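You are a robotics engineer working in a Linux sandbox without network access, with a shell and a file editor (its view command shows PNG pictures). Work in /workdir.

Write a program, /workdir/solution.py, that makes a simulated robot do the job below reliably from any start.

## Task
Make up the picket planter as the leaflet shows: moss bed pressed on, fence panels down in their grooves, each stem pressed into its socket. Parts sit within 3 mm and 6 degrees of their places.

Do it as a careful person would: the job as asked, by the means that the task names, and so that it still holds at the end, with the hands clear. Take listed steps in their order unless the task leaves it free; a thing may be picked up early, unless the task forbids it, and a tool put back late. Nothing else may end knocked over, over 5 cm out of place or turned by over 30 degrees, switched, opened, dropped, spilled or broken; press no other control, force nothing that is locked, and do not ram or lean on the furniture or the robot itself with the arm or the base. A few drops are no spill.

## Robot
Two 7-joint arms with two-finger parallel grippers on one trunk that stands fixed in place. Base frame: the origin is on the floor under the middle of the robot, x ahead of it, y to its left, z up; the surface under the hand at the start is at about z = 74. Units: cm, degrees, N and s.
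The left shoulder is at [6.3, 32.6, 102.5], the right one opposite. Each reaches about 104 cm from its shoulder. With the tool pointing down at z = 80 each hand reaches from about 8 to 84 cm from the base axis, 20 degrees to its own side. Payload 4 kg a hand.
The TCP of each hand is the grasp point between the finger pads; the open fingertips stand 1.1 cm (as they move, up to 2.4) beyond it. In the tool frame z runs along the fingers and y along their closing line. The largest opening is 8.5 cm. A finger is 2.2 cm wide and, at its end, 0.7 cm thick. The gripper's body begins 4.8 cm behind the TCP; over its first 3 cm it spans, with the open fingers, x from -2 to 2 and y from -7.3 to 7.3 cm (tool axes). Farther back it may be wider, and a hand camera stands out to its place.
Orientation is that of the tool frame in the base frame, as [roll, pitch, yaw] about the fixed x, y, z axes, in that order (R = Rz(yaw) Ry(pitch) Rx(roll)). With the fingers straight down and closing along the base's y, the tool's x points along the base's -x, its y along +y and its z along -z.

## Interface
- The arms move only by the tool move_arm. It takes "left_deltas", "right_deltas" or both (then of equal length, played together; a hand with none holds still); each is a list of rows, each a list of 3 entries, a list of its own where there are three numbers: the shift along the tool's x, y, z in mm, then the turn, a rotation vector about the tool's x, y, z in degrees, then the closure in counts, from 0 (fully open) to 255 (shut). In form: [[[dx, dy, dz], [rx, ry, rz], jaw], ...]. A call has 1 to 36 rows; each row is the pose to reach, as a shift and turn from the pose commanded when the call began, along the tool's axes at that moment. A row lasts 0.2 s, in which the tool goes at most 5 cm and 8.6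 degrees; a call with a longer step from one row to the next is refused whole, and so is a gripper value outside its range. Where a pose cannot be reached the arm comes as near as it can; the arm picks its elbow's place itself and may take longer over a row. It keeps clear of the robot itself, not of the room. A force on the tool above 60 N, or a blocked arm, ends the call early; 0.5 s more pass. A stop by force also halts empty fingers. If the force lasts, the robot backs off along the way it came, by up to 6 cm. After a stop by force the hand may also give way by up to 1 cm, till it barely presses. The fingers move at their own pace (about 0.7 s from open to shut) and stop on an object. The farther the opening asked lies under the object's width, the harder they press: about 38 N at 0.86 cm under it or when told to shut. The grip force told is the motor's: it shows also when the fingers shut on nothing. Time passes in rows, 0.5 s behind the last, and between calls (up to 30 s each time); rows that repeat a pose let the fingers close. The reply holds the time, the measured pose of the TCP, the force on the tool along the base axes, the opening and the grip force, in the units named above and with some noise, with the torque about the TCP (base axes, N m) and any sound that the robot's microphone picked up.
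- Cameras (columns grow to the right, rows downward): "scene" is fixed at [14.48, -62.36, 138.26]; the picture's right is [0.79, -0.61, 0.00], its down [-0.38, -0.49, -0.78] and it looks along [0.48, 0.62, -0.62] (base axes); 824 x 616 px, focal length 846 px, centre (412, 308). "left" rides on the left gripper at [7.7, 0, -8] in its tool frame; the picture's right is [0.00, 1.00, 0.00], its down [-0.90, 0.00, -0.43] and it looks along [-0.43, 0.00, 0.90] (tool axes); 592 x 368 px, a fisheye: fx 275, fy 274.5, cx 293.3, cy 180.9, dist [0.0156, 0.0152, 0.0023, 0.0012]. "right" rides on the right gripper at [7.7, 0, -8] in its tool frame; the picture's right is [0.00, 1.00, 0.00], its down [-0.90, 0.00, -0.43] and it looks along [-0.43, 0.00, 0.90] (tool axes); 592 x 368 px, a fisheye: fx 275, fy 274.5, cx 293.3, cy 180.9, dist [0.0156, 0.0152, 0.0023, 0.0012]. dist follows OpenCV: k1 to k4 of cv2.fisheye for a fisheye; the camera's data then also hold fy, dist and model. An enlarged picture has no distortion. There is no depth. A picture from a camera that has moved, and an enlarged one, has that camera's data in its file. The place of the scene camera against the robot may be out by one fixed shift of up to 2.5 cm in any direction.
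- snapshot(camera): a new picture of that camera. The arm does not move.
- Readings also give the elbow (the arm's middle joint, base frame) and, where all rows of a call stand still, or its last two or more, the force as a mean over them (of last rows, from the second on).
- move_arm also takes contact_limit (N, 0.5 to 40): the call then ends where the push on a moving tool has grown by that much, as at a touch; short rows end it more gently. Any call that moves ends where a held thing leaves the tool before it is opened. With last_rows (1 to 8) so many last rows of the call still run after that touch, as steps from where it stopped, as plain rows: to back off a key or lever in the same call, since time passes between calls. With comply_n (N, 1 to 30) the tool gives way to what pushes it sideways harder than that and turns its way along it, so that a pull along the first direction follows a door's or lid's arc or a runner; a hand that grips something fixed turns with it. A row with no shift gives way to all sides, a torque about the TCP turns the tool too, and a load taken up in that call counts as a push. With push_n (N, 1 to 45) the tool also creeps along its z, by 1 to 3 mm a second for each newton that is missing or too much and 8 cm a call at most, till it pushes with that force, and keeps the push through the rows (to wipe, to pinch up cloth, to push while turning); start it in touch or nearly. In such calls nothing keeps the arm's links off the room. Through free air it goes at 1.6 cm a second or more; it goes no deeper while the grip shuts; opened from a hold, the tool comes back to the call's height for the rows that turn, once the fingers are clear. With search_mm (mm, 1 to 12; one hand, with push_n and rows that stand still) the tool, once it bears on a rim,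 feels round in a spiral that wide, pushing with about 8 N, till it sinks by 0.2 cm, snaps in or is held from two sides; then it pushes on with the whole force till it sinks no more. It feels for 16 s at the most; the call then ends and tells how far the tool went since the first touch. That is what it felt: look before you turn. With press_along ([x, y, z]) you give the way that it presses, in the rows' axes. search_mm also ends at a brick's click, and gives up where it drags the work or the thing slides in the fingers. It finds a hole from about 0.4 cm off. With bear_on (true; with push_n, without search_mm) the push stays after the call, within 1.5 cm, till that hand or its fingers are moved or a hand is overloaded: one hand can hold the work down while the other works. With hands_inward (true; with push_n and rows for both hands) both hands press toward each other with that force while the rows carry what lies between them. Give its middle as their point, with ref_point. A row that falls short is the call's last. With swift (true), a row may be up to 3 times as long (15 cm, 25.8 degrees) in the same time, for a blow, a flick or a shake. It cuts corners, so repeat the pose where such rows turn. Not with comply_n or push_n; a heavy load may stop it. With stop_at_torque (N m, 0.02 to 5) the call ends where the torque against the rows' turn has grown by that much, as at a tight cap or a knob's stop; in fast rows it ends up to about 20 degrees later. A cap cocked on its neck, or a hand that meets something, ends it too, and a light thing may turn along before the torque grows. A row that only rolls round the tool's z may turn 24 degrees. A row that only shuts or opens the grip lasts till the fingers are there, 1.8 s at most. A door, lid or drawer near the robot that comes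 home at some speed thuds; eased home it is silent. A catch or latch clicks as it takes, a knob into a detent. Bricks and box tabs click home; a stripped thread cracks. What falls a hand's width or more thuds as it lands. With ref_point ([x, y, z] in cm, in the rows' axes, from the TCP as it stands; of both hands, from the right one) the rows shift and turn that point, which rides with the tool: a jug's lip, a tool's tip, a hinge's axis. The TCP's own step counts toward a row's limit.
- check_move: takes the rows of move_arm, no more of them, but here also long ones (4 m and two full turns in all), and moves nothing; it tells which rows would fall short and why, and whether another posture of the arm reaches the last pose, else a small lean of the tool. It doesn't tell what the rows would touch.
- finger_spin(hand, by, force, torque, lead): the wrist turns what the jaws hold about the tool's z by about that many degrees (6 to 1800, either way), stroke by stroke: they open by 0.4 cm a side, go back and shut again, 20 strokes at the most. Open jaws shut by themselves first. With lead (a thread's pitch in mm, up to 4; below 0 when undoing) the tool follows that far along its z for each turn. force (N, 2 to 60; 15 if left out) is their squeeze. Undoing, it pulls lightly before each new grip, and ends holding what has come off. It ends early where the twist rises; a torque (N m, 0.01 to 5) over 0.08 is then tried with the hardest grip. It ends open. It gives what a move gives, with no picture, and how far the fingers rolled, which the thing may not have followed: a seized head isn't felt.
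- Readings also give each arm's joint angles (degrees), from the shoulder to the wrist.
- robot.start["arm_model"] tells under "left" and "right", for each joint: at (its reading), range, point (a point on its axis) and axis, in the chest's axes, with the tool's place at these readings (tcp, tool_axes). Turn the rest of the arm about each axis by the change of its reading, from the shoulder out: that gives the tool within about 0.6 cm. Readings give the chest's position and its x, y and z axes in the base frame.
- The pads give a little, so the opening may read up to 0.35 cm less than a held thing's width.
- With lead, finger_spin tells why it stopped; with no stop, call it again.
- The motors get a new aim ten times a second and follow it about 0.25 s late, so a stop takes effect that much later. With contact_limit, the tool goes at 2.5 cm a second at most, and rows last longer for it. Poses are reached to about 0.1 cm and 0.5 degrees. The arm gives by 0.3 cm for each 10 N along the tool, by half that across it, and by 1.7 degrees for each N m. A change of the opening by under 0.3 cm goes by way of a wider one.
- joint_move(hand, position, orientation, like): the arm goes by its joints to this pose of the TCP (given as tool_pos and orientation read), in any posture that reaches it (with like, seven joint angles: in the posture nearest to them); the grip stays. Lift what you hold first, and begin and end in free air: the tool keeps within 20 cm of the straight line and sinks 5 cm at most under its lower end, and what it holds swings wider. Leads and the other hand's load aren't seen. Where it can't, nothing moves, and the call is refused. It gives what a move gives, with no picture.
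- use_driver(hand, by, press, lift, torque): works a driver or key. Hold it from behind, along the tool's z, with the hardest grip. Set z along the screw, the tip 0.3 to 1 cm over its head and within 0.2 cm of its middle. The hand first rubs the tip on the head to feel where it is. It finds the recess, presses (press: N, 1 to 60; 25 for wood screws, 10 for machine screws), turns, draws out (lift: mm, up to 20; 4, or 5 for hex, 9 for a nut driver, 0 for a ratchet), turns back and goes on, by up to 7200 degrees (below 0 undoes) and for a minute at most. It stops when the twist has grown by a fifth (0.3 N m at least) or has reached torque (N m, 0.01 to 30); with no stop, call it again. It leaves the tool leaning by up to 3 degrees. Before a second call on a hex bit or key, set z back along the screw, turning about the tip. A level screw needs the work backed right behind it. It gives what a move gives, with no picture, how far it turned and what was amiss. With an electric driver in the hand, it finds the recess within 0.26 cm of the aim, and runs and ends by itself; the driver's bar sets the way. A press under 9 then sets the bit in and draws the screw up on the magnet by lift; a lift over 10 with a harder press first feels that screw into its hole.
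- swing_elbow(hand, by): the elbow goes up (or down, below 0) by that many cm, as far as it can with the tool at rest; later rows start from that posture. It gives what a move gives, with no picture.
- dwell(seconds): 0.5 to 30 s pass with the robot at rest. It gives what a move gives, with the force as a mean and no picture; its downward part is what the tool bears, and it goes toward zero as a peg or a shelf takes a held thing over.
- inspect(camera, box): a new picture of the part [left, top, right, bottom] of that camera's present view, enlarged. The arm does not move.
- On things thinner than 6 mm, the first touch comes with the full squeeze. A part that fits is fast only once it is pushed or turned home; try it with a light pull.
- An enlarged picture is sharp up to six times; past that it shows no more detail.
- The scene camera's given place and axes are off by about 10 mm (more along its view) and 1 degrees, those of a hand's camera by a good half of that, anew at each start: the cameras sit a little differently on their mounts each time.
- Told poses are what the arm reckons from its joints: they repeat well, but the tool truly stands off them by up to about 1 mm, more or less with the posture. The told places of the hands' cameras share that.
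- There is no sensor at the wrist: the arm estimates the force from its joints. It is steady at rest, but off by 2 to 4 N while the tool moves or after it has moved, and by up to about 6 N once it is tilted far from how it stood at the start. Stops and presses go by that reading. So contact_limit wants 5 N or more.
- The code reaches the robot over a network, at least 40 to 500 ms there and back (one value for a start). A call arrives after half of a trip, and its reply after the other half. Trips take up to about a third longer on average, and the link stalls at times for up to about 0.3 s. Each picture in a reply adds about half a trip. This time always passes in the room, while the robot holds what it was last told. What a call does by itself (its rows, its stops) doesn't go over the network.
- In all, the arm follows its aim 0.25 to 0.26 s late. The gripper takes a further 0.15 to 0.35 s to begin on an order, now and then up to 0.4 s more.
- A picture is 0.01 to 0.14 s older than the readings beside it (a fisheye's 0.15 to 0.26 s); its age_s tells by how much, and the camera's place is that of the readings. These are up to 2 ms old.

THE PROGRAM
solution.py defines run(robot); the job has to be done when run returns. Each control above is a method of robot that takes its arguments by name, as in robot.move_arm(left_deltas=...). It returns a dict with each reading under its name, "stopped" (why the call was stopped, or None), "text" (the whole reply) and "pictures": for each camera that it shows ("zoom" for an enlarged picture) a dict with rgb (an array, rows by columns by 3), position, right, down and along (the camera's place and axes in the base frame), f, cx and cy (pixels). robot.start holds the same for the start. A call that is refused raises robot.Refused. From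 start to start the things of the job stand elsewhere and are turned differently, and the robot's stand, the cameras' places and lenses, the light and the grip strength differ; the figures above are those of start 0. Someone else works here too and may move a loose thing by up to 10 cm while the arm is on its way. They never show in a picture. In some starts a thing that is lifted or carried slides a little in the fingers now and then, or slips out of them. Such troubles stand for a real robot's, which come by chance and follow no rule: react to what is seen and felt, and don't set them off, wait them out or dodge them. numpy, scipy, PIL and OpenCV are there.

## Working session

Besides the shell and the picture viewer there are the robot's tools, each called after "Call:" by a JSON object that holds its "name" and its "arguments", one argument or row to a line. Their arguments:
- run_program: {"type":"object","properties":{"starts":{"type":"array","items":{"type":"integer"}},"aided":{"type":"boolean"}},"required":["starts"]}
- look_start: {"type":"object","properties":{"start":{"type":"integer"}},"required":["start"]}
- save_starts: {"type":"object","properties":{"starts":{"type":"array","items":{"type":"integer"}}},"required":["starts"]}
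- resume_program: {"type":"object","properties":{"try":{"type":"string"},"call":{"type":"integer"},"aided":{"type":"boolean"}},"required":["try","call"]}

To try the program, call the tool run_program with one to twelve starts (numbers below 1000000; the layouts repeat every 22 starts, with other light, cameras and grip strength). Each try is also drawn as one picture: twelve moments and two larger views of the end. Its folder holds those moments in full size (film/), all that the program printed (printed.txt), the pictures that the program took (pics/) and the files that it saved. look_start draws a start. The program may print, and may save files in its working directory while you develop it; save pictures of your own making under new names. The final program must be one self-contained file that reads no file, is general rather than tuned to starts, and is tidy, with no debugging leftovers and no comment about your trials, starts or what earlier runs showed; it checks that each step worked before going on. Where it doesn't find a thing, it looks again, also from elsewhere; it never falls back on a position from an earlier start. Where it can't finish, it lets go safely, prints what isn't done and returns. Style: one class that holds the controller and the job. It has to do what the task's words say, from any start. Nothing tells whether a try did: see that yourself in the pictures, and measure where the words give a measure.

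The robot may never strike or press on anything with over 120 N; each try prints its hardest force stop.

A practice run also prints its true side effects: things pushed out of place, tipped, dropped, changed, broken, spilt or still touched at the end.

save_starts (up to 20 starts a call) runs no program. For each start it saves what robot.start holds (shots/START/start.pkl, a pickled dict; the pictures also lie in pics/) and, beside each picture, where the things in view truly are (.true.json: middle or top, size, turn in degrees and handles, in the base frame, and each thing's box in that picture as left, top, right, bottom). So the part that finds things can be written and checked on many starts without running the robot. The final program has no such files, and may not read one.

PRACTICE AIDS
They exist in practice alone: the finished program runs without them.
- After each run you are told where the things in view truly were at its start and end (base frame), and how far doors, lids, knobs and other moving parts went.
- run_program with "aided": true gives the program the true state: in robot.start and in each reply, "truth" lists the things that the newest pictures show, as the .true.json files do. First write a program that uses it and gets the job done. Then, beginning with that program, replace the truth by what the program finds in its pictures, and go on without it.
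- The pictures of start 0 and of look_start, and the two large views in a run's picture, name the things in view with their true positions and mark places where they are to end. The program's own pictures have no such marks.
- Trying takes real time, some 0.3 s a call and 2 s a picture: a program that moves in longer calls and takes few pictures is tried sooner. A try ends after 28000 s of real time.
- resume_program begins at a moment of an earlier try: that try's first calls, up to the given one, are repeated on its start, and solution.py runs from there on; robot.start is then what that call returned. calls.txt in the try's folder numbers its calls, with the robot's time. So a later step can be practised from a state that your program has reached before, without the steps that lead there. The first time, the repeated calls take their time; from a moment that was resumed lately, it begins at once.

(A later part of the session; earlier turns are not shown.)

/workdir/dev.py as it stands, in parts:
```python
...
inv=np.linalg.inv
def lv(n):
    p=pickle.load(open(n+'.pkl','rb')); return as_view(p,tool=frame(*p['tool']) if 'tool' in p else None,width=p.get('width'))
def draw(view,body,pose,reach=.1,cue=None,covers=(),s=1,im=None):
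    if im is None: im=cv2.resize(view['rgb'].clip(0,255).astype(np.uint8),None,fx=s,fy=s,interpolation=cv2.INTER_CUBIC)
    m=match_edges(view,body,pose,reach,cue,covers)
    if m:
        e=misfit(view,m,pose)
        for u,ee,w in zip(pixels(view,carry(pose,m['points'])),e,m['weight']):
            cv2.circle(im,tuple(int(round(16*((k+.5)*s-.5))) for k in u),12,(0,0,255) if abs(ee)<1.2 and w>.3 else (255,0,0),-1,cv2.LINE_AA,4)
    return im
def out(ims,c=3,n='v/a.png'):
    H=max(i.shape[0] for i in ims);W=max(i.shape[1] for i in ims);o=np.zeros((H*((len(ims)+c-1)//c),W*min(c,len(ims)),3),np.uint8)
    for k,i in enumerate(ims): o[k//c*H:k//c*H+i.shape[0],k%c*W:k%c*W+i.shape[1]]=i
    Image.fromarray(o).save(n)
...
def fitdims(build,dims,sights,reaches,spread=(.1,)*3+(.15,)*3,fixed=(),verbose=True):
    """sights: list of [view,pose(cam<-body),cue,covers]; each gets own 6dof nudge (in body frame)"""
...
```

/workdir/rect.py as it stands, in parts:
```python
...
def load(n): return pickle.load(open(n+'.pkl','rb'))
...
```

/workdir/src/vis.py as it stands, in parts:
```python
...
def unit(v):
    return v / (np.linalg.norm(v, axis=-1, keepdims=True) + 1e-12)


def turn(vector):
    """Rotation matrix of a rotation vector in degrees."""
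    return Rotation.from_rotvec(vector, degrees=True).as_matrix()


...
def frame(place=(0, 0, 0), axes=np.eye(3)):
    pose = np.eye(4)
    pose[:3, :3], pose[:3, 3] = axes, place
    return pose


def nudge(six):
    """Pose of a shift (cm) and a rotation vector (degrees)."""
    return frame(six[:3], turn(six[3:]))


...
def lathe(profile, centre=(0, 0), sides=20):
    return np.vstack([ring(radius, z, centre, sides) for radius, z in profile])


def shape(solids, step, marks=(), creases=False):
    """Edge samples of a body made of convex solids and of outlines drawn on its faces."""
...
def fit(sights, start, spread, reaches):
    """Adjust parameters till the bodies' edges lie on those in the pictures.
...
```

```bash
cd /workdir; cat dev.py mont.py lib1.py solution.py
```

```text
import pickle,time,glob,os
exec(open('/workdir/src/head.py').read()); exec(open('/workdir/src/vis.py').read()); exec(open('/workdir/src/parts.py').read())
from PIL import Image
np.set_printoptions(precision=3,suppress=True,linewidth=170)
inv=np.linalg.inv
def lv(n):
    p=pickle.load(open(n+'.pkl','rb')); return as_view(p,tool=frame(*p['tool']) if 'tool' in p else None,width=p.get('width'))
def draw(view,body,pose,reach=.1,cue=None,covers=(),s=1,im=None):
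    if im is None: im=cv2.resize(view['rgb'].clip(0,255).astype(np.uint8),None,fx=s,fy=s,interpolation=cv2.INTER_CUBIC)
    m=match_edges(view,body,pose,reach,cue,covers)
    if m:
        e=misfit(view,m,pose)
        for u,ee,w in zip(pixels(view,carry(pose,m['points'])),e,m['weight']):
            cv2.circle(im,tuple(int(round(16*((k+.5)*s-.5))) for k in u),12,(0,0,255) if abs(ee)<1.2 and w>.3 else (255,0,0),-1,cv2.LINE_AA,4)
    return im
def out(ims,c=3,n='v/a.png'):
    H=max(i.shape[0] for i in ims);W=max(i.shape[1] for i in ims);o=np.zeros((H*((len(ims)+c-1)//c),W*min(c,len(ims)),3),np.uint8)
    for k,i in enumerate(ims): o[k//c*H:k//c*H+i.shape[0],k%c*W:k%c*W+i.shape[1]]=i
    Image.fromarray(o).save(n)
from scipy.spatial import cKDTree
def fitdims(build,dims,sights,reaches,spread=(.1,)*3+(.15,)*3,fixed=(),verbose=True):
    """sights: list of [view,pose(cam<-body),cue,covers]; each gets own 6dof nudge (in body frame)"""
    names=[k for k in dims if k not in fixed]; dims=dict(dims); n=len(names); xs=np.zeros((len(sights),6)); spread=np.array(spread)
    for reach in reaches:
        B=build(**dims); D=[]
        for k in names:
            B2=build(**{**dims,k:dims[k]+1e-3}); dd,i=cKDTree(B2['points']).query(B['points']); d=(B2['points'][i]-B['points'])/1e-3; d[dd>8e-3]=0; D.append(d)
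        N=n+6*len(sights); H=np.zeros((N,N)); g=np.zeros(N); rows=[]
        for s,(v,pose,cue,cov) in enumerate(sights):
            T=pose@nudge(xs[s]); m=match_edges(v,B,T,reach,cue,cov)
            if m is None: continue
            e=misfit(v,m,T)
            J=[(misfit(v,{**m,'points':m['points']+1e-3*d[m['index']]},T)-e)/1e-3 for d in D]+[(misfit(v,m,pose@nudge(xs[s]+1e-3*r))-e)/1e-3 for r in np.eye(6)]
            rows.append((np.r_[np.arange(n),n+6*s+np.arange(6)],np.array(J).T,e,m))
        st=np.zeros(N); pr=np.r_[np.full(n,4.),np.tile(2/spread**2,len(sights))]
        for nar in (1,.5,.25,.15,.15,.15):
            H=np.diag(pr);g=pr*np.r_[np.zeros(n),xs.ravel()]
            for ix,J,e,m in rows:
                w=m['weight']/(1+((e+J@st[ix])/max(nar*m['span'],.7))**2)**2
                H[np.ix_(ix,ix)]+=J.T@(w[:,None]*J); g[ix]+=J.T@(w*e)
            st=-np.linalg.solve(H,g)
        for k,d in zip(names,st): dims[k]+=d
        xs+=st[n:].reshape(-1,6)
    if verbose: print({k:round(float(v),3) for k,v in dims.items()},'share',np.mean(np.concatenate([abs(e+J@st[ix])<1.2 for ix,J,e,m in rows])).round(2))
    return dims,xs
CAM=frame([7.7,0,-8],np.array([[0,1,0],[-.9023,0,-.4311],[-.4311,0,.9023]]).T); CAM[:3,:3]=Rotation.from_matrix(CAM[:3,:3]).as_matrix()
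def grey(c): return 300*c[...,2]/(c[...,0]+c[...,2]+10)
def green(c): return 300*(c[...,1]-np.maximum(c[...,0],c[...,2]))/(c.sum(-1)/3+20)*.5
def pads(y0,y1,z0,z1,x=1.1):
    o=[]
    for s in (1,-1):
        q=np.array([[x,s*y0,z0],[x,s*y1,z0],[x,s*y1,z1],[x,s*y0,z1]]); o.append((q[::s],X))
    return shape([],.1,marks=o)
import sys
from PIL import Image
d=sys.argv[1];names=sys.argv[3:];c=int(sys.argv[2].split('x')[0]);s=float(sys.argv[2].split('x')[1]) if 'x' in sys.argv[2] else 1
ims=[Image.open(f'{d}/{n}.png' if not n.endswith('.png') else n) for n in names]
ims=[i.resize((int(i.width*s),int(i.height*s)),Image.LANCZOS) for i in ims]
w=max(i.width for i in ims);h=max(i.height for i in ims)
W=Image.new('RGB',(w*c,h*((len(ims)+c-1)//c)))
for i,m in enumerate(ims): W.paste(m,((i%c)*w,(i//c)*h))
W.save('v/a.png')
import pickle
from PIL import Image
def Rz(a): return turn([0,0,a])
def Ry(a): return turn([0,a,0])
def Rx(a): return turn([a,0,0])
UP=np.diag([1.,-1,-1])
inv=np.linalg.inv
def rz(a):
    c,s=np.cos(a),np.sin(a);o=np.zeros_like(c);return np.moveaxis(np.array([[c,-s,o],[s,c,o],[o,o,o+1]]),(0,1),(-2,-1))
def ry(a):
    c,s=np.cos(a),np.sin(a);o=np.zeros_like(c);return np.moveaxis(np.array([[c,o,s],[o,o+1,o],[-s,o,c]]),(0,1),(-2,-1))
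def ik(h,p,R):
    side=1 if h=='left' else -1
    S=np.array([6,33*side,102.48]); W=np.array(p)-30.95*R[:,2]; d=np.linalg.norm(W-S); a,b=42.08,31.44
    if d>a+b-.3 or d<23: return None,-1
    n=(W-S)/d; up=np.array([0,0,1.])-n*n[2]; up/=np.linalg.norm(up); out=np.cross(up,n)*side
    sw=np.radians(np.arange(-20,61,5.)); k=(a*a+d*d-b*b)/(2*d)
    E=S+k*n+np.sqrt(a*a-k*k)*(np.cos(sw)[:,None]*up+np.sin(sw)[:,None]*out)
    u=(E-S)/a; f=(W-E)/b
    t1=np.arctan2(u[:,1],u[:,0]);t2=np.arccos(u[:,2]);A=rz(t1)@ry(t2)
    g=np.einsum('nji,nj->ni',A,f);t3=np.arctan2(g[:,1],g[:,0]);t4=np.arccos(g[:,2]);A=A@rz(t3)@ry(t4)
    M=A.transpose(0,2,1)@R@np.diag([-1.,-1,1])
    t5=np.arctan2(M[:,1,2],M[:,0,2]);t6=np.arccos(M[:,2,2]);t7=np.arctan2(M[:,2,1],-M[:,2,0])
    q=np.degrees(np.c_[-t1*side,t2,t3*side,t4,t5*side,t6,t7*side])
    m=np.minimum(np.array([175,126,175,145,175,117,175])-abs(q),40).min(1)
    i=np.argmax(m-.15*abs(np.degrees(sw)-15)); return q[i],m[i]
CAM=frame([7.7,0,-8],np.array([[0,1,0],[-.9023,0,-.4311],[-.4311,0,.9023]]).T)
def jw(w): return int(np.clip((8.55-w)/.0335,0,255))
class B:
    def __init__(s,robot):
        s.r=robot; s.last=robot.start; s.jaw={h:jw(robot.start[h+'_gripper_width']) if robot.start[h+'_finger_force']<5 else 255 for h in('left','right')}; s.cmd={h:s.pose(h) for h in s.jaw}; s.log=open('log.txt','w')
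    def pose(s,h): return frame(s.last[h+'_tool_pos'],Rotation.from_euler('xyz',s.last[h+'_orientation'],degrees=True).as_matrix())
    def go(s,h,p=None,R=None,jaw=None,v=4.,w=8.,hold=1,**kw):
        T=s.cmd[h]; p=T[:3,3] if p is None else np.array(p,float); R=T[:3,:3] if R is None else R
        if jaw is not None: s.jaw[h]=jaw
        D=inv(T)@frame(p,R); d=D[:3,3]; rv=turn_of(D[:3,:3])
        n=int(min(36-hold,max(1,np.ceil(max(np.linalg.norm(d)/v,np.linalg.norm(rv)/w)))))
        rows=[[list(map(float,d*10*k/n)),list(map(float,rv*k/n)),int(s.jaw[h])] for k in list(range(1,n+1))+[n]*hold]
        s.last=s.r.move_arm(**{h+'_deltas':rows},**kw)
        s.cmd[h]=frame(p,R)
        if s.last['stopped'] or kw or np.linalg.norm(s.pose(h)[:3,3]-p)>.3: s.cmd[h]=s.pose(h)
        ex=[l for l in s.last['text'].split('\n') if not l.startswith(('left_','right_','chest','time_s','truth')) and 'joints allow' not in l]
        if ex: print('   ',ex)
    def jm(s,h,p,R):
        q,m=ik(h,p,R); e=Rotation.from_matrix(R).as_euler('xyz',degrees=True)
        s.last=s.r.joint_move(hand=h,position=list(map(float,p)),orientation=list(map(float,e)),like=list(map(float,q))); s.cmd[h]=frame(p,R)
    def show(s,h,tag=''):
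        l=s.last; print(tag,l[h+'_tool_pos'],l[h+'_orientation'],'F',l[h+'_contact_force'],'T',l[h+'_torque'],'w',l[h+'_gripper_width'],l[h+'_finger_force'])
    def truth(s,name,near=None):
        t=s.last.get('truth');t=t['things'] if isinstance(t,dict) else t
        for o in t or []:
            if name in o['name'] and (near is None or np.linalg.norm(np.array(o['centre'][:2])-near)<4): print('   truth',o['name'],o['centre'],o['yaw'],o['tilt'],o['foot_top_z'])
    def look(s,h,P,rad,name):
        Pc=carry(inv(s.pose(h)@CAM),P); u=pixels(dict(f=275,fy=274.5,cx=293.3,cy=180.9,dist=np.array([0.0156,0.0152,0.0023,0.0012])),Pc); r=275*rad/np.linalg.norm(Pc)
        o=s.r.inspect(camera=h,box=[int(max(0,u[0]-r)),int(max(0,u[1]-r)),int(min(592,u[0]+r)),int(min(368,u[1]+r))]); pic=o['pictures']['zoom']; T=s.pose(h); pic['tool']=(T[:3,3],T[:3,:3]); pic['width']=s.last[h+'_gripper_width']; s.last['truth']=o.get('truth')
        Image.fromarray(pic['rgb']).save(name+'.png'); pickle.dump(pic,open(name+'.pkl','wb'))
def aim(P,R,dist): return np.array(P)-R@CAM[:3,2]*dist-R@CAM[:3,3]
from itertools import product

import cv2
import numpy as np
from scipy import ndimage
from scipy.spatial import ConvexHull
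from scipy.spatial.transform import Rotation

# ---------------------------------------------------------------- geometry

X, Y, Z = np.eye(3)


def unit(v):
    return v / (np.linalg.norm(v, axis=-1, keepdims=True) + 1e-12)


def turn(vector):
    """Rotation matrix of a rotation vector in degrees."""
    return Rotation.from_rotvec(vector, degrees=True).as_matrix()


def turn_of(matrix):
    return Rotation.from_matrix(matrix).as_rotvec(degrees=True)


def frame(place=(0, 0, 0), axes=np.eye(3)):
    pose = np.eye(4)
    pose[:3, :3], pose[:3, 3] = axes, place
    return pose


def nudge(six):
    """Pose of a shift (cm) and a rotation vector (degrees)."""
    return frame(six[:3], turn(six[3:]))


def carry(pose, points):
    return np.asarray(points, float) @ pose[:3, :3].T + pose[:3, 3]


def box(x, y, z):
    return np.array(list(product(x, y, z)), float)


def ring(radius, z, centre=(0, 0), sides=20):
    a = np.arange(sides) * 2 * np.pi / sides
    return np.c_[centre[0] + radius * np.cos(a), centre[1] + radius * np.sin(a), np.full(sides, z)]


def lathe(profile, centre=(0, 0), sides=20):
    return np.vstack([ring(radius, z, centre, sides) for radius, z in profile])


def shape(solids, step, marks=(), creases=False):
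    """Edge samples of a body made of convex solids and of outlines drawn on its faces."""
    edges, planes = [], []
    for owner, points in enumerate(solids):
        hull = ConvexHull(points)
        normals = hull.equations[:, :3]
        planes.append(np.unique(hull.equations.round(5), axis=0))
        for i, k in product(range(len(normals)), range(3)):
            j = hull.neighbors[i, k]
            bend = normals[i] @ normals[j]
            if j > i and bend < 0.9999:
                a, b = points[np.delete(hull.simplices[i], k)]
                edges.append((a, b, normals[i], normals[j], owner, creases and bend < 0.5))
    for outline, normal in marks:
        for a, b in zip(outline, np.roll(outline, 1, axis=0)):
            out = 0.01 * unit(np.cross(normal, b - a))
            edges.append((a, b, normal + out, normal + out, -1, True))
    rows = []
    for a, b, n1, n2, owner, drawn in edges:
        count = max(1, int(round(np.linalg.norm(b - a) / step)))
        for t in (np.arange(count) + 0.5) / count:
            rows.append((a + t * (b - a), unit(b - a), n1, n2, owner, drawn))
    names = ("points", "tangent", "n1", "n2", "owner", "drawn")
    return dict(zip(names, map(np.array, zip(*rows))), planes=planes, solids=solids)


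def hidden(points, eye, planes, margin, owner=None):
    """Which points have one of the convex solids, grown by margin, between them and the eye."""
    result = np.zeros(len(points), bool)
    for index, faces in enumerate(planes):
        depth = points @ faces[:, :3].T + faces[:, 3] - margin
        rate = (eye - points) @ faces[:, :3].T
        at = -depth / np.where(abs(rate) < 1e-9, 1e-9, rate)
        enter = np.where(rate < 0, at, 0).max(1).clip(0)
        leave = np.where(rate >= 0, at, 1).min(1).clip(None, 1)
        result |= (enter < leave) & (True if owner is None else owner != index)
    return result


# ---------------------------------------------------------------- pictures

def pixels(view, points):
    """Pixel places of points given in the camera's frame."""
    x, y, z = np.moveaxis(points, -1, 0)
    if view["dist"] is None:
        scale = 1 / np.maximum(z, 1e-3)
    else:
        radius = np.hypot(x, y) + 1e-9
        angle = np.arctan2(radius, z)
        scale = angle * np.polyval(np.r_[view["dist"][::-1], 1], angle ** 2) / radius
    return np.stack([view["f"] * x * scale + view["cx"], view["fy"] * y * scale + view["cy"]], -1)


def sample(image, uv):
    uv = uv.astype(np.float32)
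    return cv2.remap(image, uv[..., 0], uv[..., 1], cv2.INTER_LINEAR, borderMode=cv2.BORDER_REPLICATE)


def in_picture(view, uv, border=2):
    size = np.array(view["rgb"].shape[1::-1])
    return ((uv > border) & (uv < size - 1 - border)).all(-1)


def as_view(picture, **more):
    axes = Rotation.from_matrix(np.c_[picture["right"], picture["down"], picture["along"]]).as_matrix()
    return dict(rgb=picture["rgb"].astype(np.float32), told=frame(picture["position"], axes),
                f=picture["f"], fy=picture.get("fy", picture["f"]), cx=picture["cx"], cy=picture["cy"],
                dist=picture.get("dist"), **more)


def match_edges(view, body, pose, reach, cue, covers=()):
    """Pair a body's visible edges with edges in the picture, up to reach (cm) away.

    pose is the body's in the camera's frame. cue turns colours into a value that is high on the
    body; without it any change of colour counts. covers are (pose, body) that may hide it.
    """
    eye = np.linalg.inv(pose)[:3, 3]
    sight = unit(eye - body["points"])
    a, b = (body["n1"] * sight).sum(1), (body["n2"] * sight).sum(1)
    pick = np.flatnonzero((a * b < 0) | (body["drawn"] & (a > 0.2) & (b > 0.2)))
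    pick = pick[~hidden(body["points"][pick], eye, body["planes"], 0.02, body["owner"][pick])
                | (body["owner"][pick] < 0)]
    for place, cover in covers:
        inverse = np.linalg.inv(place)
        points = carry(inverse @ pose, body["points"][pick])
        pick = pick[~hidden(points, inverse[:3, 3], cover["planes"], 0.05)]
    points = body["points"][pick]
    uv = pixels(view, carry(pose, points))
    along = pixels(view, carry(pose, points + 0.01 * body["tangent"][pick])) - uv
    outward = pixels(view, carry(pose, points + 0.01 * (body["n1"] + body["n2"])[pick])) - uv
    per_cm = view["f"] / np.linalg.norm(carry(pose, points), axis=1)
    keep = in_picture(view, uv, 4) & (np.linalg.norm(along, axis=1) > 0.003 * per_cm)
    if keep.sum() < 3:
        return None
    along = unit(along[keep])
    normal = along[:, ::-1] * [1, -1]
    normal *= np.where((normal * outward[keep]).sum(1) < 0, -1, 1)[:, None]
    uv, span = uv[keep], max(3.0, reach * np.median(per_cm[keep]))
    offsets = np.arange(-int(2 * span) - 4, int(2 * span) + 5) / 2
    grid = uv[:, None] + offsets[:, None] * normal[:, None]
    profile = np.mean([sample(view["rgb"], grid + k * along[:, None]) for k in (-1.5, -0.5, 0.5, 1.5)], 0)
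    if cue:
        slope = -ndimage.gaussian_filter1d(cue(profile), 2, axis=1, order=1)
    else:
        slope = np.linalg.norm(ndimage.gaussian_filter1d(profile, 2, axis=1, order=1), axis=2)
    peaks = (slope[:, 1:-1] >= slope[:, :-2]) & (slope[:, 1:-1] > slope[:, 2:]) & (abs(offsets[1:-1]) <= span)
    score = np.where(peaks, slope[:, 1:-1] * np.exp(-(offsets[1:-1] / span) ** 2), 0)
    best, rows = score.argmax(1) + 1, np.arange(len(uv))
    low, top, high = (slope[rows, best + k] for k in (-1, 0, 1))
    found = offsets[best] + 0.25 * (low - high) / np.minimum(low - 2 * top + high, -1e-6)
    weight = np.where(score.max(1) > 0, np.clip(top / 3 - 0.25, 0, 1), 0)
    return dict(points=points[keep], index=pick[keep], normal=normal, weight=weight,
                target=(normal * uv).sum(1) + np.where(weight > 0, found, 0), span=span)


def misfit(view, pairs, pose):
    return (pixels(view, carry(pose, pairs["points"])) * pairs["normal"]).sum(1) - pairs["target"]


def fit(sights, start, spread, reaches):
    """Adjust parameters till the bodies' edges lie on those in the pictures.

    A sight is (view, body, place, cue, covers); place(parameters) is the body's pose in the camera's
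    frame. spread is how far each parameter may be from start. Gives the parameters and, for each
    sight, the share of its edges that agree.
    """
    start, spread = np.asarray(start, float), np.asarray(spread, float)
    now, shares = start.copy(), []
    for reach in reaches:
        found = [match_edges(view, body, place(now), reach, cue, covers) for view, body, place, cue, covers in sights]
        used = [(sight[0], pairs, sight[2]) for sight, pairs in zip(sights, found) if pairs]
        if not used:
            return now, np.zeros(len(sights))

        def errors(values):
            return np.concatenate([misfit(view, pairs, place(values)) for view, pairs, place in used])

        base = errors(now)
        slopes = np.array([(errors(now + 1e-3 * row) - base) / 1e-3 for row in np.diag(spread)]).T
        trust = np.concatenate([pairs["weight"] for _, pairs, _ in used])
        width = np.concatenate([np.full(len(pairs["weight"]), pairs["span"]) for _, pairs, _ in used])
        step = np.zeros(len(now))
        for narrow in (1, 0.5, 0.5, 0.25, 0.25, 0.15, 0.15, 0.15):
            weight = trust / (1 + ((base + slopes @ step) / np.maximum(narrow * width, 0.7)) ** 2) ** 2
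            normal = slopes.T @ (weight[:, None] * slopes) + 4 * np.eye(len(now))
            step = np.linalg.solve(normal, -slopes.T @ (weight * base) - 4 * (now - start) / spread)
        now = now + step * spread
        shares = [np.mean((abs(misfit(sight[0], pairs, sight[2](now))) < max(1.2, 0.3 * pairs["span"]))
                          & (pairs["weight"] > 0.3)) if pairs else 0 for sight, pairs in zip(sights, found)]
    return now, np.array(shares)
import pickle
from PIL import Image
def Rz(a): return turn([0,0,a])
def Ry(a): return turn([0,a,0])
def Rx(a): return turn([a,0,0])
UP=np.diag([1.,-1,-1])
inv=np.linalg.inv
def rz(a):
    c,s=np.cos(a),np.sin(a);o=np.zeros_like(c);return np.moveaxis(np.array([[c,-s,o],[s,c,o],[o,o,o+1]]),(0,1),(-2,-1))
def ry(a):
    c,s=np.cos(a),np.sin(a);o=np.zeros_like(c);return np.moveaxis(np.array([[c,o,s],[o,o+1,o],[-s,o,c]]),(0,1),(-2,-1))
def ik(h,p,R):
    side=1 if h=='left' else -1
    S=np.array([6,33*side,102.48]); W=np.array(p)-30.95*R[:,2]; d=np.linalg.norm(W-S); a,b=42.08,31.44
    if d>a+b-.3 or d<23: return None,-1
    n=(W-S)/d; up=np.array([0,0,1.])-n*n[2]; up/=np.linalg.norm(up); out=np.cross(up,n)*side
    sw=np.radians(np.arange(-20,61,5.)); k=(a*a+d*d-b*b)/(2*d)
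    E=S+k*n+np.sqrt(a*a-k*k)*(np.cos(sw)[:,None]*up+np.sin(sw)[:,None]*out)
    u=(E-S)/a; f=(W-E)/b
    t1=np.arctan2(u[:,1],u[:,0]);t2=np.arccos(u[:,2]);A=rz(t1)@ry(t2)
    g=np.einsum('nji,nj->ni',A,f);t3=np.arctan2(g[:,1],g[:,0]);t4=np.arccos(g[:,2]);A=A@rz(t3)@ry(t4)
    M=A.transpose(0,2,1)@R@np.diag([-1.,-1,1])
    t5=np.arctan2(M[:,1,2],M[:,0,2]);t6=np.arccos(M[:,2,2]);t7=np.arctan2(M[:,2,1],-M[:,2,0])
    q=np.degrees(np.c_[-t1*side,t2,t3*side,t4,t5*side,t6,t7*side])
    m=np.minimum(np.array([175,126,175,145,175,117,175])-abs(q),40).min(1)
    i=np.argmax(m-.15*abs(np.degrees(sw)-15)); return q[i],m[i]
CAM=frame([7.7,0,-8],np.array([[0,1,0],[-.9023,0,-.4311],[-.4311,0,.9023]]).T)
def jw(w): return int(np.clip((8.55-w)/.0335,0,255))
class B:
    def __init__(s,robot):
        s.r=robot; s.last=robot.start; s.jaw={h:jw(robot.start[h+'_gripper_width']) if robot.start[h+'_finger_force']<5 else 255 for h in('left','right')}; s.cmd={h:s.pose(h) for h in s.jaw}; s.log=open('log.txt','w')
    def pose(s,h): return frame(s.last[h+'_tool_pos'],Rotation.from_euler('xyz',s.last[h+'_orientation'],degrees=True).as_matrix())
    def go(s,h,p=None,R=None,jaw=None,v=4.,w=8.,hold=1,**kw):
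        T=s.cmd[h]; p=T[:3,3] if p is None else np.array(p,float); R=T[:3,:3] if R is None else R
        if jaw is not None: s.jaw[h]=jaw
        D=inv(T)@frame(p,R); d=D[:3,3]; rv=turn_of(D[:3,:3])
        n=int(min(36-hold,max(1,np.ceil(max(np.linalg.norm(d)/v,np.linalg.norm(rv)/w)))))
        rows=[[list(map(float,d*10*k/n)),list(map(float,rv*k/n)),int(s.jaw[h])] for k in list(range(1,n+1))+[n]*hold]
        s.last=s.r.move_arm(**{h+'_deltas':rows},**kw)
        s.cmd[h]=frame(p,R)
        if s.last['stopped'] or kw or np.linalg.norm(s.pose(h)[:3,3]-p)>.3: s.cmd[h]=s.pose(h)
        ex=[l for l in s.last['text'].split('\n') if not l.startswith(('left_','right_','chest','time_s','truth')) and 'joints allow' not in l]
        if ex: print('   ',ex)
    def jm(s,h,p,R):
        q,m=ik(h,p,R); e=Rotation.from_matrix(R).as_euler('xyz',degrees=True)
        s.last=s.r.joint_move(hand=h,position=list(map(float,p)),orientation=list(map(float,e)),like=list(map(float,q))); s.cmd[h]=frame(p,R)
    def show(s,h,tag=''):
        l=s.last; print(tag,l[h+'_tool_pos'],l[h+'_orientation'],'F',l[h+'_contact_force'],'T',l[h+'_torque'],'w',l[h+'_gripper_width'],l[h+'_finger_force'])
    def truth(s,name,near=None):
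        t=s.last.get('truth');t=t['things'] if isinstance(t,dict) else t
        for o in t or []:
            if name in o['name'] and (near is None or np.linalg.norm(np.array(o['centre'][:2])-near)<4): print('   truth',o['name'],o['centre'],o['yaw'],o['tilt'],o['foot_top_z'])
    def look(s,h,P,rad,name):
        Pc=carry(inv(s.pose(h)@CAM),P); u=pixels(dict(f=275,fy=274.5,cx=293.3,cy=180.9,dist=np.array([0.0156,0.0152,0.0023,0.0012])),Pc); r=275*rad/np.linalg.norm(Pc)
        o=s.r.inspect(camera=h,box=[int(max(0,u[0]-r)),int(max(0,u[1]-r)),int(min(592,u[0]+r)),int(min(368,u[1]+r))]); pic=o['pictures']['zoom']; T=s.pose(h); pic['tool']=(T[:3,3],T[:3,:3]); pic['width']=s.last[h+'_gripper_width']; s.last['truth']=o.get('truth')
        Image.fromarray(pic['rgb']).save(name+'.png'); pickle.dump(pic,open(name+'.pkl','wb'))
def aim(P,R,dist): return np.array(P)-R@CAM[:3,2]*dist-R@CAM[:3,3]
def run(robot):
    b=B(robot); L,H='left','right'
    b.jm(L,[35,50,112],UP); b.jm(H,[40,-15,105],UP)
    R=Rz(90-4.2)@UP; G=np.array([31.14,-10.9,78.3])+Rz(-4.2)@[0,-3.6,0]
    b.go(H,G+[0,0,12],R,jaw=jw(6.5)); b.go(H,G,v=1.5); b.go(H,jaw=255,hold=3); b.go(H,G+[0,0,12],v=1.5)
    T=np.array([42.03,-9.92-3.6,78.3+1.6]);b.go(H,T+[0,0,10],Rz(90)@UP,v=2); b.go(H,T+[0,0,2],v=1.5,hold=3);b.go(H,T-[0,0,.3],v=.3,hold=3);b.show(H,'bed');b.go(H,T)
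    b.go(H,jaw=jw(6)); b.go(H,T+[0,0,22])
    for n,P in (('tr',[48,-34.5,81.7]),('ty',[48,-41,82.3])):
        R=Rz(0)@Ry(-45)@UP; b.jm(H,aim(P,R,30),R) if 0 else None
    R=Rz(-70)@Ry(-50)@UP
    for n,P in (('tr',[48,-34.5,82.2]),('ty',[37.5,-47.5,82.8])):
        b.go(H,[42,-20,104]);b.go(H,aim(P,R,27),R,hold=2); b.look(H,P,6.5,n)
    b.go(H,[42,-20,104]);b.go(H,[50,-15,100],UP)
    tip=np.array([50.24,-14.92,75.68]); a=np.array([.988,.056,.145]); az=3.2
    b.go(H,[50,-15,88],Rz(az+180-360)@UP if 0 else Rz(az)@UP,hold=2); b.look(H,tip+5*a,5.5,'tf0')
    for s in (2.0,4.5,6,7.5,9):
        P=tip+s*a; G=np.array([P[0],P[1],75.2+2.55]); b.go(H,G+[0,0,3],jaw=jw(4.5)); b.go(H,G,v=1); b.go(H,jaw=200,hold=3); b.go(H,jaw=255,hold=3); b.show(H,s); b.go(H,jaw=jw(4.5),hold=3); b.go(H,G+[0,0,3])
    b.go(H,[50,-15,88],hold=2); b.look(H,tip+5*a,5.5,'tf1'); b.truth('tuft',(55,-15))
```

```bash
cd /workdir; python3 mont.py runs/008_start13 2x1 tr ty tf0 tf1; ls runs/008_start13; cat runs/008_start13/calls.txt | tail -20; cat tab.py; python3 -c "
import json;d=json.load(open('shots/13/pics/'+[f for f in __import__('os').listdir('shots/13/pics') if 'scene.true' in f][0]));print(json.dumps(d)[:2500])"
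```

```text
calls.txt
film
film.png
log.txt
pics
printed.txt
solution.py
tf0.pkl
tf0.png
tf1.pkl
tf1.png
tr.pkl
tr.png
ty.pkl
ty.png
35 78.4 s move_arm
36 79.8 s move_arm
37 82.0 s move_arm
38 83.4 s move_arm
39 85.5 s move_arm
40 86.6 s move_arm
41 87.7 s move_arm
42 89.2 s move_arm
43 91.1 s move_arm
44 92.6 s move_arm
45 94.5 s move_arm
46 95.7 s move_arm
47 96.7 s move_arm
48 98.2 s move_arm
49 100.1 s move_arm
50 101.7 s move_arm
51 103.5 s move_arm
52 104.7 s move_arm
53 106.4 s move_arm
54 106.6 s inspect
import json,pickle,numpy as np
for n in range(26):
    T={}
    for c in ('scene','left','right'):
        for t in json.load(open(f'shots/{n}/pics/000_{c}.true.json'))['things']:
            T[(t['name'],tuple(t['centre']))]=t
    s=pickle.load(open(f'shots/{n}/start.pkl','rb'))
    b=[t for t in T.values() if t['name']=='planter base'][0]
    a=np.radians(b['yaw']+90); R=np.array([[np.cos(a),np.sin(a)],[-np.sin(a),np.cos(a)]])
    print(n,'base',b['centre'],b['yaw'],b['size'],'L',s['left_tool_pos'],'R',s['right_tool_pos'],s['right_orientation'],'chest',s['chest position'], 'f',s['pictures']['left']['f'],s['pictures']['right']['f'],s['pictures']['left']['rgb'].shape)
    o=''
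    for t in sorted(T.values(),key=lambda t:t['name']):
        if t['name']=='planter base':continue
        p=R@(np.array(t['centre'][:2])-b['centre'][:2])
        if t['name'] in('grass tuft','moss bed'): o+=f" {t['name'][:4]}({p[0]:.1f},{p[1]:.1f},{t['centre'][2]-b['centre'][2]:.1f},y{t['yaw']-b['yaw']-90:.0f},t{t['tilt']})"
        elif n<4 or 'tulip' in t['name']: o+=f" {t['name'][:3]}({p[0]:.1f},{p[1]:.1f})"
    print('    ',o)
{"time_s": 0.0, "things": [{"name": "long fence panel", "centre": [43.0, 30.5, 78.1], "size": [14.3, 0.3, 5.8], "yaw": 0.0, "tilt": 0, "foot_top_z": [75.2, 81.0], "box": [305, 522, 426, 577]}, {"name": "long fence panel", "centre": [43.0, 26.3, 78.1], "size": [14.3, 0.3, 5.8], "yaw": 0.0, "tilt": 0, "foot_top_z": [75.2, 81.0], "box": [318, 491, 434, 543]}, {"name": "long fence panel", "centre": [43.0, 22.1, 78.1], "size": [14.3, 0.3, 5.8], "yaw": 0.0, "tilt": 0, "foot_top_z": [75.2, 81.0], "box": [331, 462, 442, 513]}, {"name": "long fence panel", "centre": [43.0, 17.9, 78.1], "size": [14.3, 0.3, 5.8], "yaw": 0.0, "tilt": 0, "foot_top_z": [75.2, 81.0], "box": [342, 436, 449, 485]}, {"name": "short fence panel", "centre": [43.0, 13.7, 78.1], "size": [6.3, 0.3, 5.8], "yaw": 0.0, "tilt": 0, "foot_top_z": [75.2, 81.0], "box": [380, 417, 426, 453]}, {"name": "short fence panel", "centre": [43.0, 9.5, 78.1], "size": [6.3, 0.3, 5.8], "yaw": 0.0, "tilt": 0, "foot_top_z": [75.2, 81.0], "box": [389, 394, 433, 430]}, {"name": "moss bed", "centre": [31.1, -11.0, 76.9], "size": [27.6, 5.0, 3.4], "yaw": -94.0, "tilt": 0, "foot_top_z": [75.2, 78.6], "box": [477, 279, 541, 408]}, {"name": "red tulip", "centre": [48.0, -34.5, 81.7], "size": [2.7, 2.5, 12.6], "yaw": -90.0, "tilt": 0, "foot_top_z": [75.4, 88.0], "box": [436, 194, 450, 248]}, {"name": "grass tuft",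 "centre": [31.4, -39.0, 76.1], "size": [3.1, 2.9, 9.9], "yaw": 50.0, "tilt": 81, "foot_top_z": [73.9, 78.4], "box": [509, 232, 544, 264]}, {"name": "yellow tulip", "centre": [48.0, -41.0, 82.3], "size": [2.7, 2.5, 13.8], "yaw": -90.0, "tilt": 0, "foot_top_z": [75.4, 89.2], "box": [443, 173, 457, 231]}, {"name": "yellow tulip", "centre": [37.5, -47.5, 82.3], "size": [2.7, 2.5, 13.8], "yaw": -90.0, "tilt": 0, "foot_top_z": [75.4, 89.2], "box": [501, 165, 514, 221]}, {"name": "grass tuft", "centre": [55.1, -14.7, 76.3], "size": [3.1, 2.9, 9.9], "yaw": 93.0, "tilt": 83, "foot_top_z": [74.2, 78.3], "box": [355, 291, 407, 311]}, {"name": "red tulip", "centre": [37.5, -41.0, 81.7], "size": [2.7, 2.5, 12.6], "yaw": -90.0, "tilt": 0, "foot_top_z": [75.4, 88.0], "box": [495, 185, 509, 238]}, {"name": "planter base", "centre": [42.0, -10.0, 79.0], "size": [32.4, 9.2, 7.6], "yaw": -90.0, "tilt": 0, "foot_top_z": [75.2, 82.7], "box": [393, 248, 487, 414]}, {"name": "planter kit board", "centre": [46.0, -10.0, 75.4], "size": [88.0, 32.0, 2.8], "yaw": -90.0, "tilt": 0, "foot_top_z": [74.0, 76.8], "box": [208, 200, 539, 616]}, {"n
```

View /workdir/v/a.png

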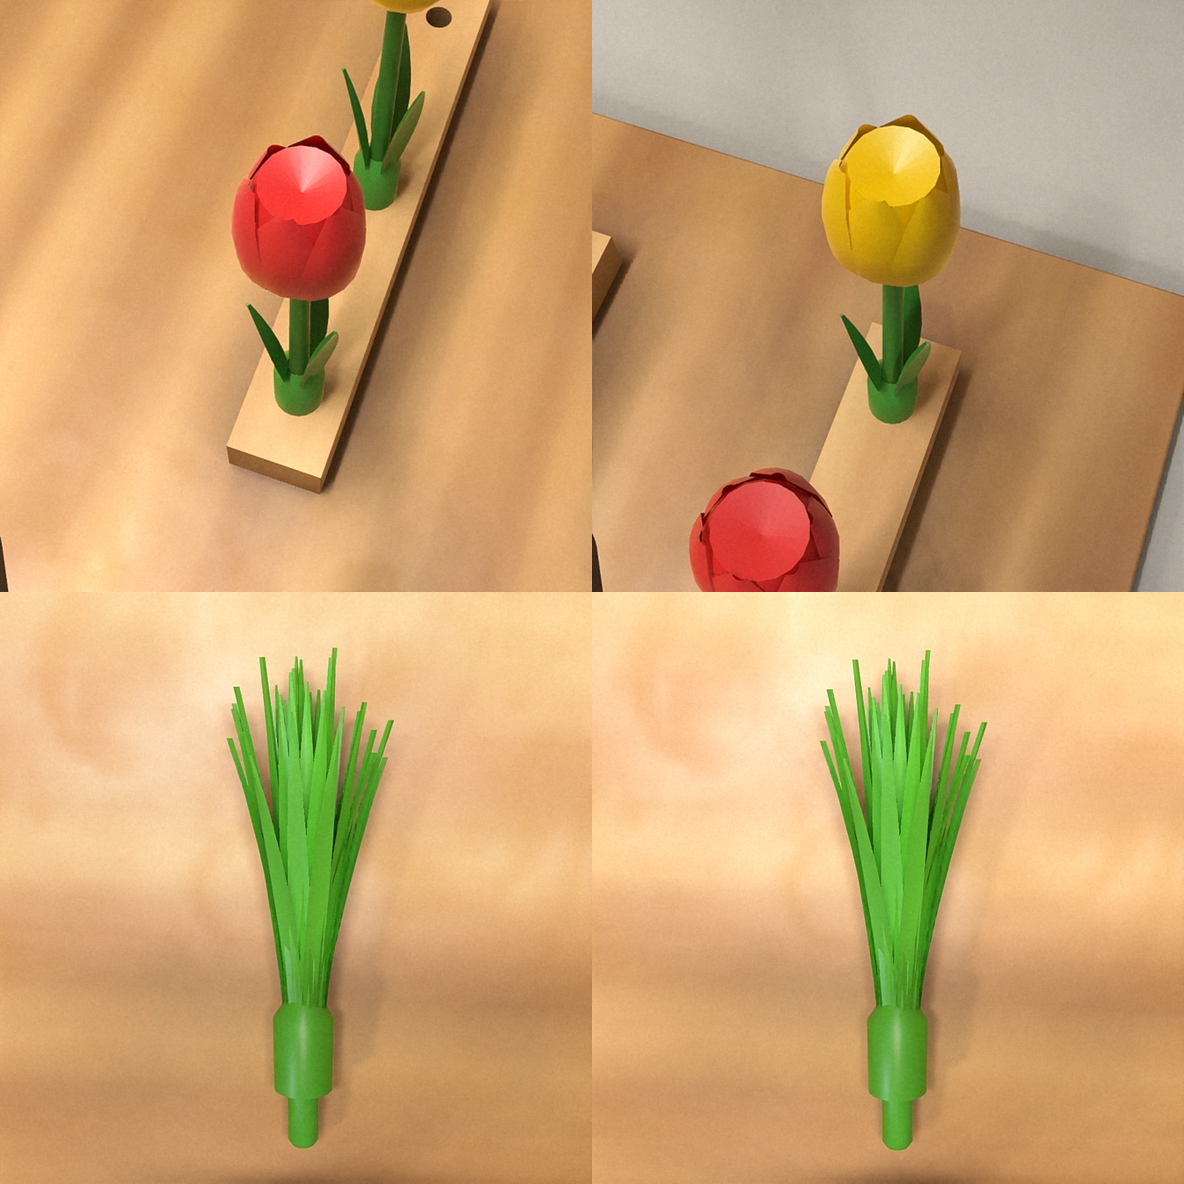

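```bash
cd /workdir; cat fitparts.py | head -60; cat > t.py <<'E'
from dev import *
import json
ims=[]
for n in range(22):
    best=None
    for c in ('scene','left','right'):
        for t in json.load(open(f'shots/{n}/pics/000_{c}.true.json'))['things']:
            if 'leaflet' in t['name']:
                l,tp,r,b=t['box']; a=(r-l)*(b-tp)
                if best is None or a>best[0]: best=(a,c,t)
    if best:
        im=Image.open(f'shots/{n}/pics/000_{best[1]}.png').crop(best[2]['box']).resize((390,280),Image.LANCZOS); ims.append(np.array(im.convert('RGB')))
    print(n,best and (best[1],best[2]['centre'],best[2]['yaw'],best[2]['size']))
out(ims,4)
E
python3 t.py
```

```text
from dev import *
MT=pickle.load(open('MT.pkl','rb'))
def cam(v,st,h): return inv(v['tool']@MT[st,h])
def bed(W=2.5,L=13.8,r=.5,b=.05,sr=.65,pitch=4.7,sz=3.4):
    return shape([slab(W,L,0,3.4,r,b)],.3,marks=[(ring(sr,sz,(0,y),24),Z) for y in pitch*(np.arange(6)-2.5)])
ims=[]
S=[]
for n,P in (('bed0',frame([62.58,-5.82,75.2],turn([0,0,1.17]))),('bed3',frame([52,0,76.8])),('pan1',frame([52,0,76.8]))):
    v=lv('runs/007_start0/'+n);S.append([v,cam(v,0,'left')@P,None,[]])
for k in (0,1,3,4):
    v=lv(f'runs/006_start0/right_{k}');S.append([v,cam(v,0,'right')@frame([62.58,-5.82,75.2],turn([0,0,1.17])),None,[]])
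d,xs=fitdims(bed,dict(W=2.5,L=13.8,r=.5,b=.05,sr=.65,pitch=4.7,sz=3.4),S,[.3,.2,.1,.1,.08],fixed=('b',));print(xs[:3])
ims.append(draw(S[1][0],bed(**d),S[1][1]@nudge(xs[1])))
def tuft(pr=.35,cr=.65,ct=3.1,ct2=3.4,cr2=.45,br=.4,tr=1.4,pc=.2):
    return shape([lathe([(pr-.12,0),(pr,pc),(pr,1.4)]),lathe([(cr,1.4),(cr,ct),(cr2,ct2)]),lathe([(br,ct2),(br+.15,5)])],.1)
S=[]
for n in ('right_4','right_5','right_2','right_3','left_3','left_4'):
    v=lv('runs/006_start13/'+n); S.append([v,cam(v,13,n[:-2]),green,[]])
T=frame([55.1,-14.7,76.3],turn([0,0,3])@turn([0,83,0]))@frame([0,0,-4.95]); B=tuft()
x,sh=fit([(v,B,(lambda x,c=c:c@T@nudge(x)),green,[]) for v,c,_,_ in S],np.zeros(6),[1,1,1,5,5,.01],[.5,.3,.2,.1]);print(x,sh,T@nudge(x))
for s in S: s[1]=s[1]@T@nudge(x)
d,xs=fitdims(tuft,dict(pr=.35,cr=.65,ct=3.1,ct2=3.4,cr2=.45,br=.4,pc=.2),S,[.15,.1,.1,.08],spread=(.05,.05,.05,.3,.3,.01))
ims.append(draw(S[1][0],tuft(**d),S[1][1]@nudge(xs[1]),s=3)[:592,1000:1592])
v=lv('runs/003_start0/s_tulip')
def tul(L=12.6,sr=.25,h0=3.3,r1=.95,h1=2.8,r2=1.28,h2=1.8,r3=1.15,h3=.7,r4=.85,cr=.65,ct=3.1):
    return shape([lathe([(.23,0),(.35,.2),(.35,1.4)]),lathe([(cr,1.4),(cr,ct),(.45,ct+.3)]),lathe([(sr,5),(sr,L-h0)]),lathe([(.4,L-h0),(r1,L-h1),(r2,L-h2),(r3,L-h3),(r4,L-.1)])],.1)
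P=frame([47.5,-31,75.4]);P2=frame([47.5,-37.5,75.4]);B=tul();B2=tul(13.8)
x,sh=fit([(v,B,lambda x:inv(v['told']@nudge(x))@P,None,[]),(v,B2,lambda x:inv(v['told']@nudge(x))@P2,None,[])],np.zeros(6),[1,1,1,1,1,1],[1.5,1,.5,.3,.2,.1]);print(x,sh)
im=draw(v,B,inv(v['told']@nudge(x))@P);ims.append(draw(v,B2,inv(v['told']@nudge(x))@P2,im=im)[:592,130:722])
out(ims)
0 None
1 None
2 None
3 None
4 ('scene', [90.3, 2.1, 87.3], -75.0, [42.0, 19.3, 26.5])
5 None
6 ('left', [80.1, -7.1, 87.3], -91.0, [42.0, 19.3, 26.5])
7 ('left', [81.0, -8.0, 87.3], -99.0, [42.0, 19.3, 26.5])
8 None
9 None
10 ('right', [86.0, 8.7, 87.3], -79.0, [42.0, 19.3, 26.5])
11 None
12 None
13 ('scene', [75.1, -1.7, 87.3], -94.0, [42.0, 19.3, 26.5])
14 None
15 None
16 ('right', [76.0, -3.1, 87.3], -83.0, [42.0, 19.3, 26.5])
17 None
18 None
19 None
20 ('left', [81.3, -17.2, 87.3], -89.0, [42.0, 19.3, 26.5])
21 None
```

View /workdir/v/a.png

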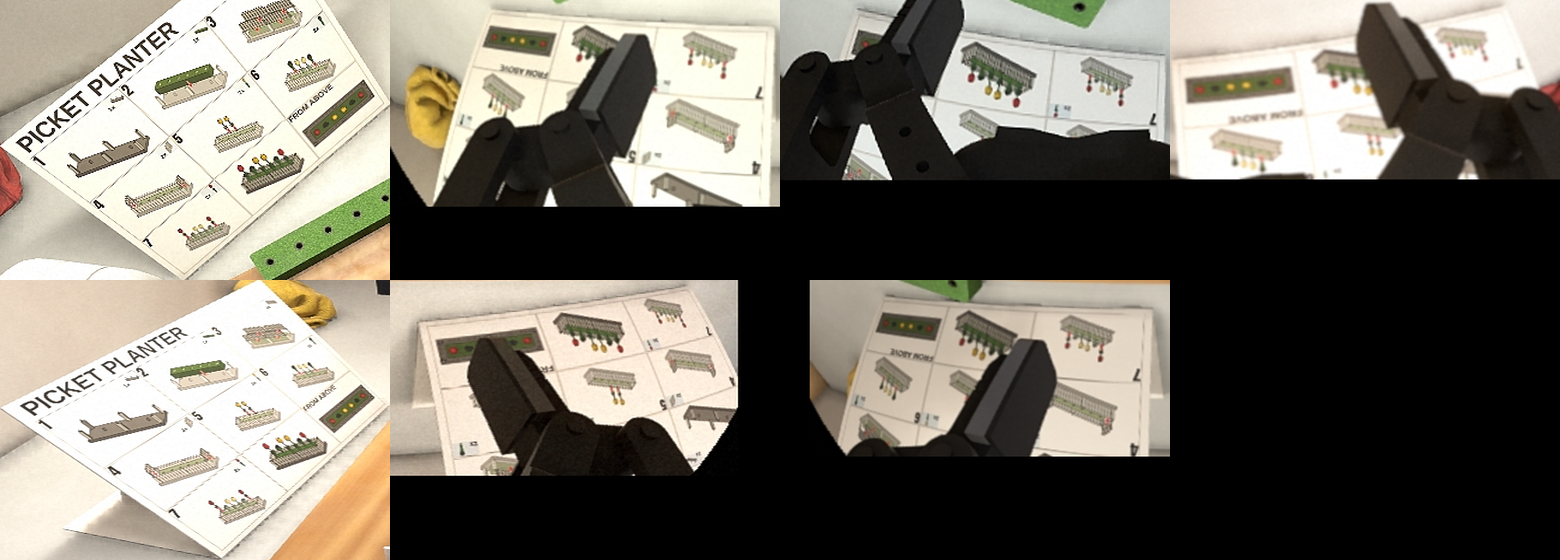

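```bash
cd /workdir; cat > t.py <<'E'
from dev import *
MT=pickle.load(open('MT.pkl','rb'))
def cam(v,st,h): return inv(v['tool']@MT[st,h])
def tul(L=12.6,h0=3.3,r0=.5,r1=1.0,r2=1.24,r3=1.26,r4=1.1,r5=.85,cr=.63,ct=3.0,ct2=3.3,cr2=.45):
    return shape([lathe([(.23,0),(.34,.2),(.34,1.4)]),lathe([(cr,1.4),(cr,ct),(cr2,ct2)]),lathe([(r0,L-h0),(r1,L-2.9),(r2,L-2.3),(r3,L-1.6),(r4,L-.8),(r5,L-.15)])],.1)
ims=[];S=[]
v=lv('runs/008_start13/tr');S.append([v,cam(v,13,'right')@frame([48,-34.5,75.4]),None,[]])
d,xs=fitdims(tul,dict(h0=3.3,r0=.5,r1=1.0,r2=1.24,r3=1.26,r4=1.1,r5=.85,cr=.63,ct=3.0,ct2=3.3,cr2=.45),S,[.3,.2,.1,.1,.08],spread=(.05,.05,.02,.05,.05,.01),fixed=('ct2','cr2','r0','h0'));print(xs)
ims.append(draw(v,tul(),S[0][1]@nudge(xs[0]),s=1.5))
v=lv('runs/008_start13/ty');T=cam(v,13,'right')@frame([37.5,-47.5,75.4]);B=tul(13.8)
x,sh=fit([(v,B,lambda x:T@nudge(x),None,[])],np.zeros(6),[.3,.3,.01,.01,.01,.01],[.4,.2,.1]);print(x,sh)
ims.append(draw(v,B,T@nudge(x),s=1.5))
def tuft(pr=.34,cr=.63,ct=3.0,ct2=3.35,cr2=.47,br=.46,b2=.62,pc=.2):
    return shape([lathe([(pr-.12,0),(pr,pc),(pr,1.4)]),lathe([(cr,1.4),(cr,ct),(cr2,ct2)]),lathe([(br,3.4),(b2,5)])],.1)
v=lv('runs/008_start13/tf0');a=unit(np.array([.988,.056,.145]));T=cam(v,13,'right')@frame([50.24,-14.92,75.68],turn([0,0,3.2])@turn([0,81.7,0]))
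S=[[v,T,green,[]]]
d,xs=fitdims(tuft,dict(pr=.34,cr=.63,ct=3.0,ct2=3.35,cr2=.47,br=.46,b2=.62,pc=.2),S,[.3,.15,.1,.1,.08],spread=(.02,.1,.1,.3,.03,.01));print(xs)
ims.append(draw(v,tuft(**d),T@nudge(xs[0]),s=1.5))
out(ims,2)
E
python3 t.py
```

```text
{'h0': 3.3, 'r0': 0.5, 'r1': 1.038, 'r2': 1.29, 'r3': 1.301, 'r4': 1.19, 'r5': 0.817, 'cr': 0.638, 'ct': 3.516, 'ct2': 3.3, 'cr2': 0.45} share 0.69
[[ 0.008  0.109 -0.006 -0.019  0.039 -0.   ]]
[-0.009  0.099 -0.    -0.     0.     0.   ] [0.642]
{'pr': 0.331, 'cr': 0.633, 'ct': 2.991, 'ct2': 3.329, 'cr2': 0.428, 'br': 0.454, 'b2': 0.643, 'pc': 0.111} share 0.91
[[-0.001 -0.028 -0.023  0.246  0.    -0.   ]]
```

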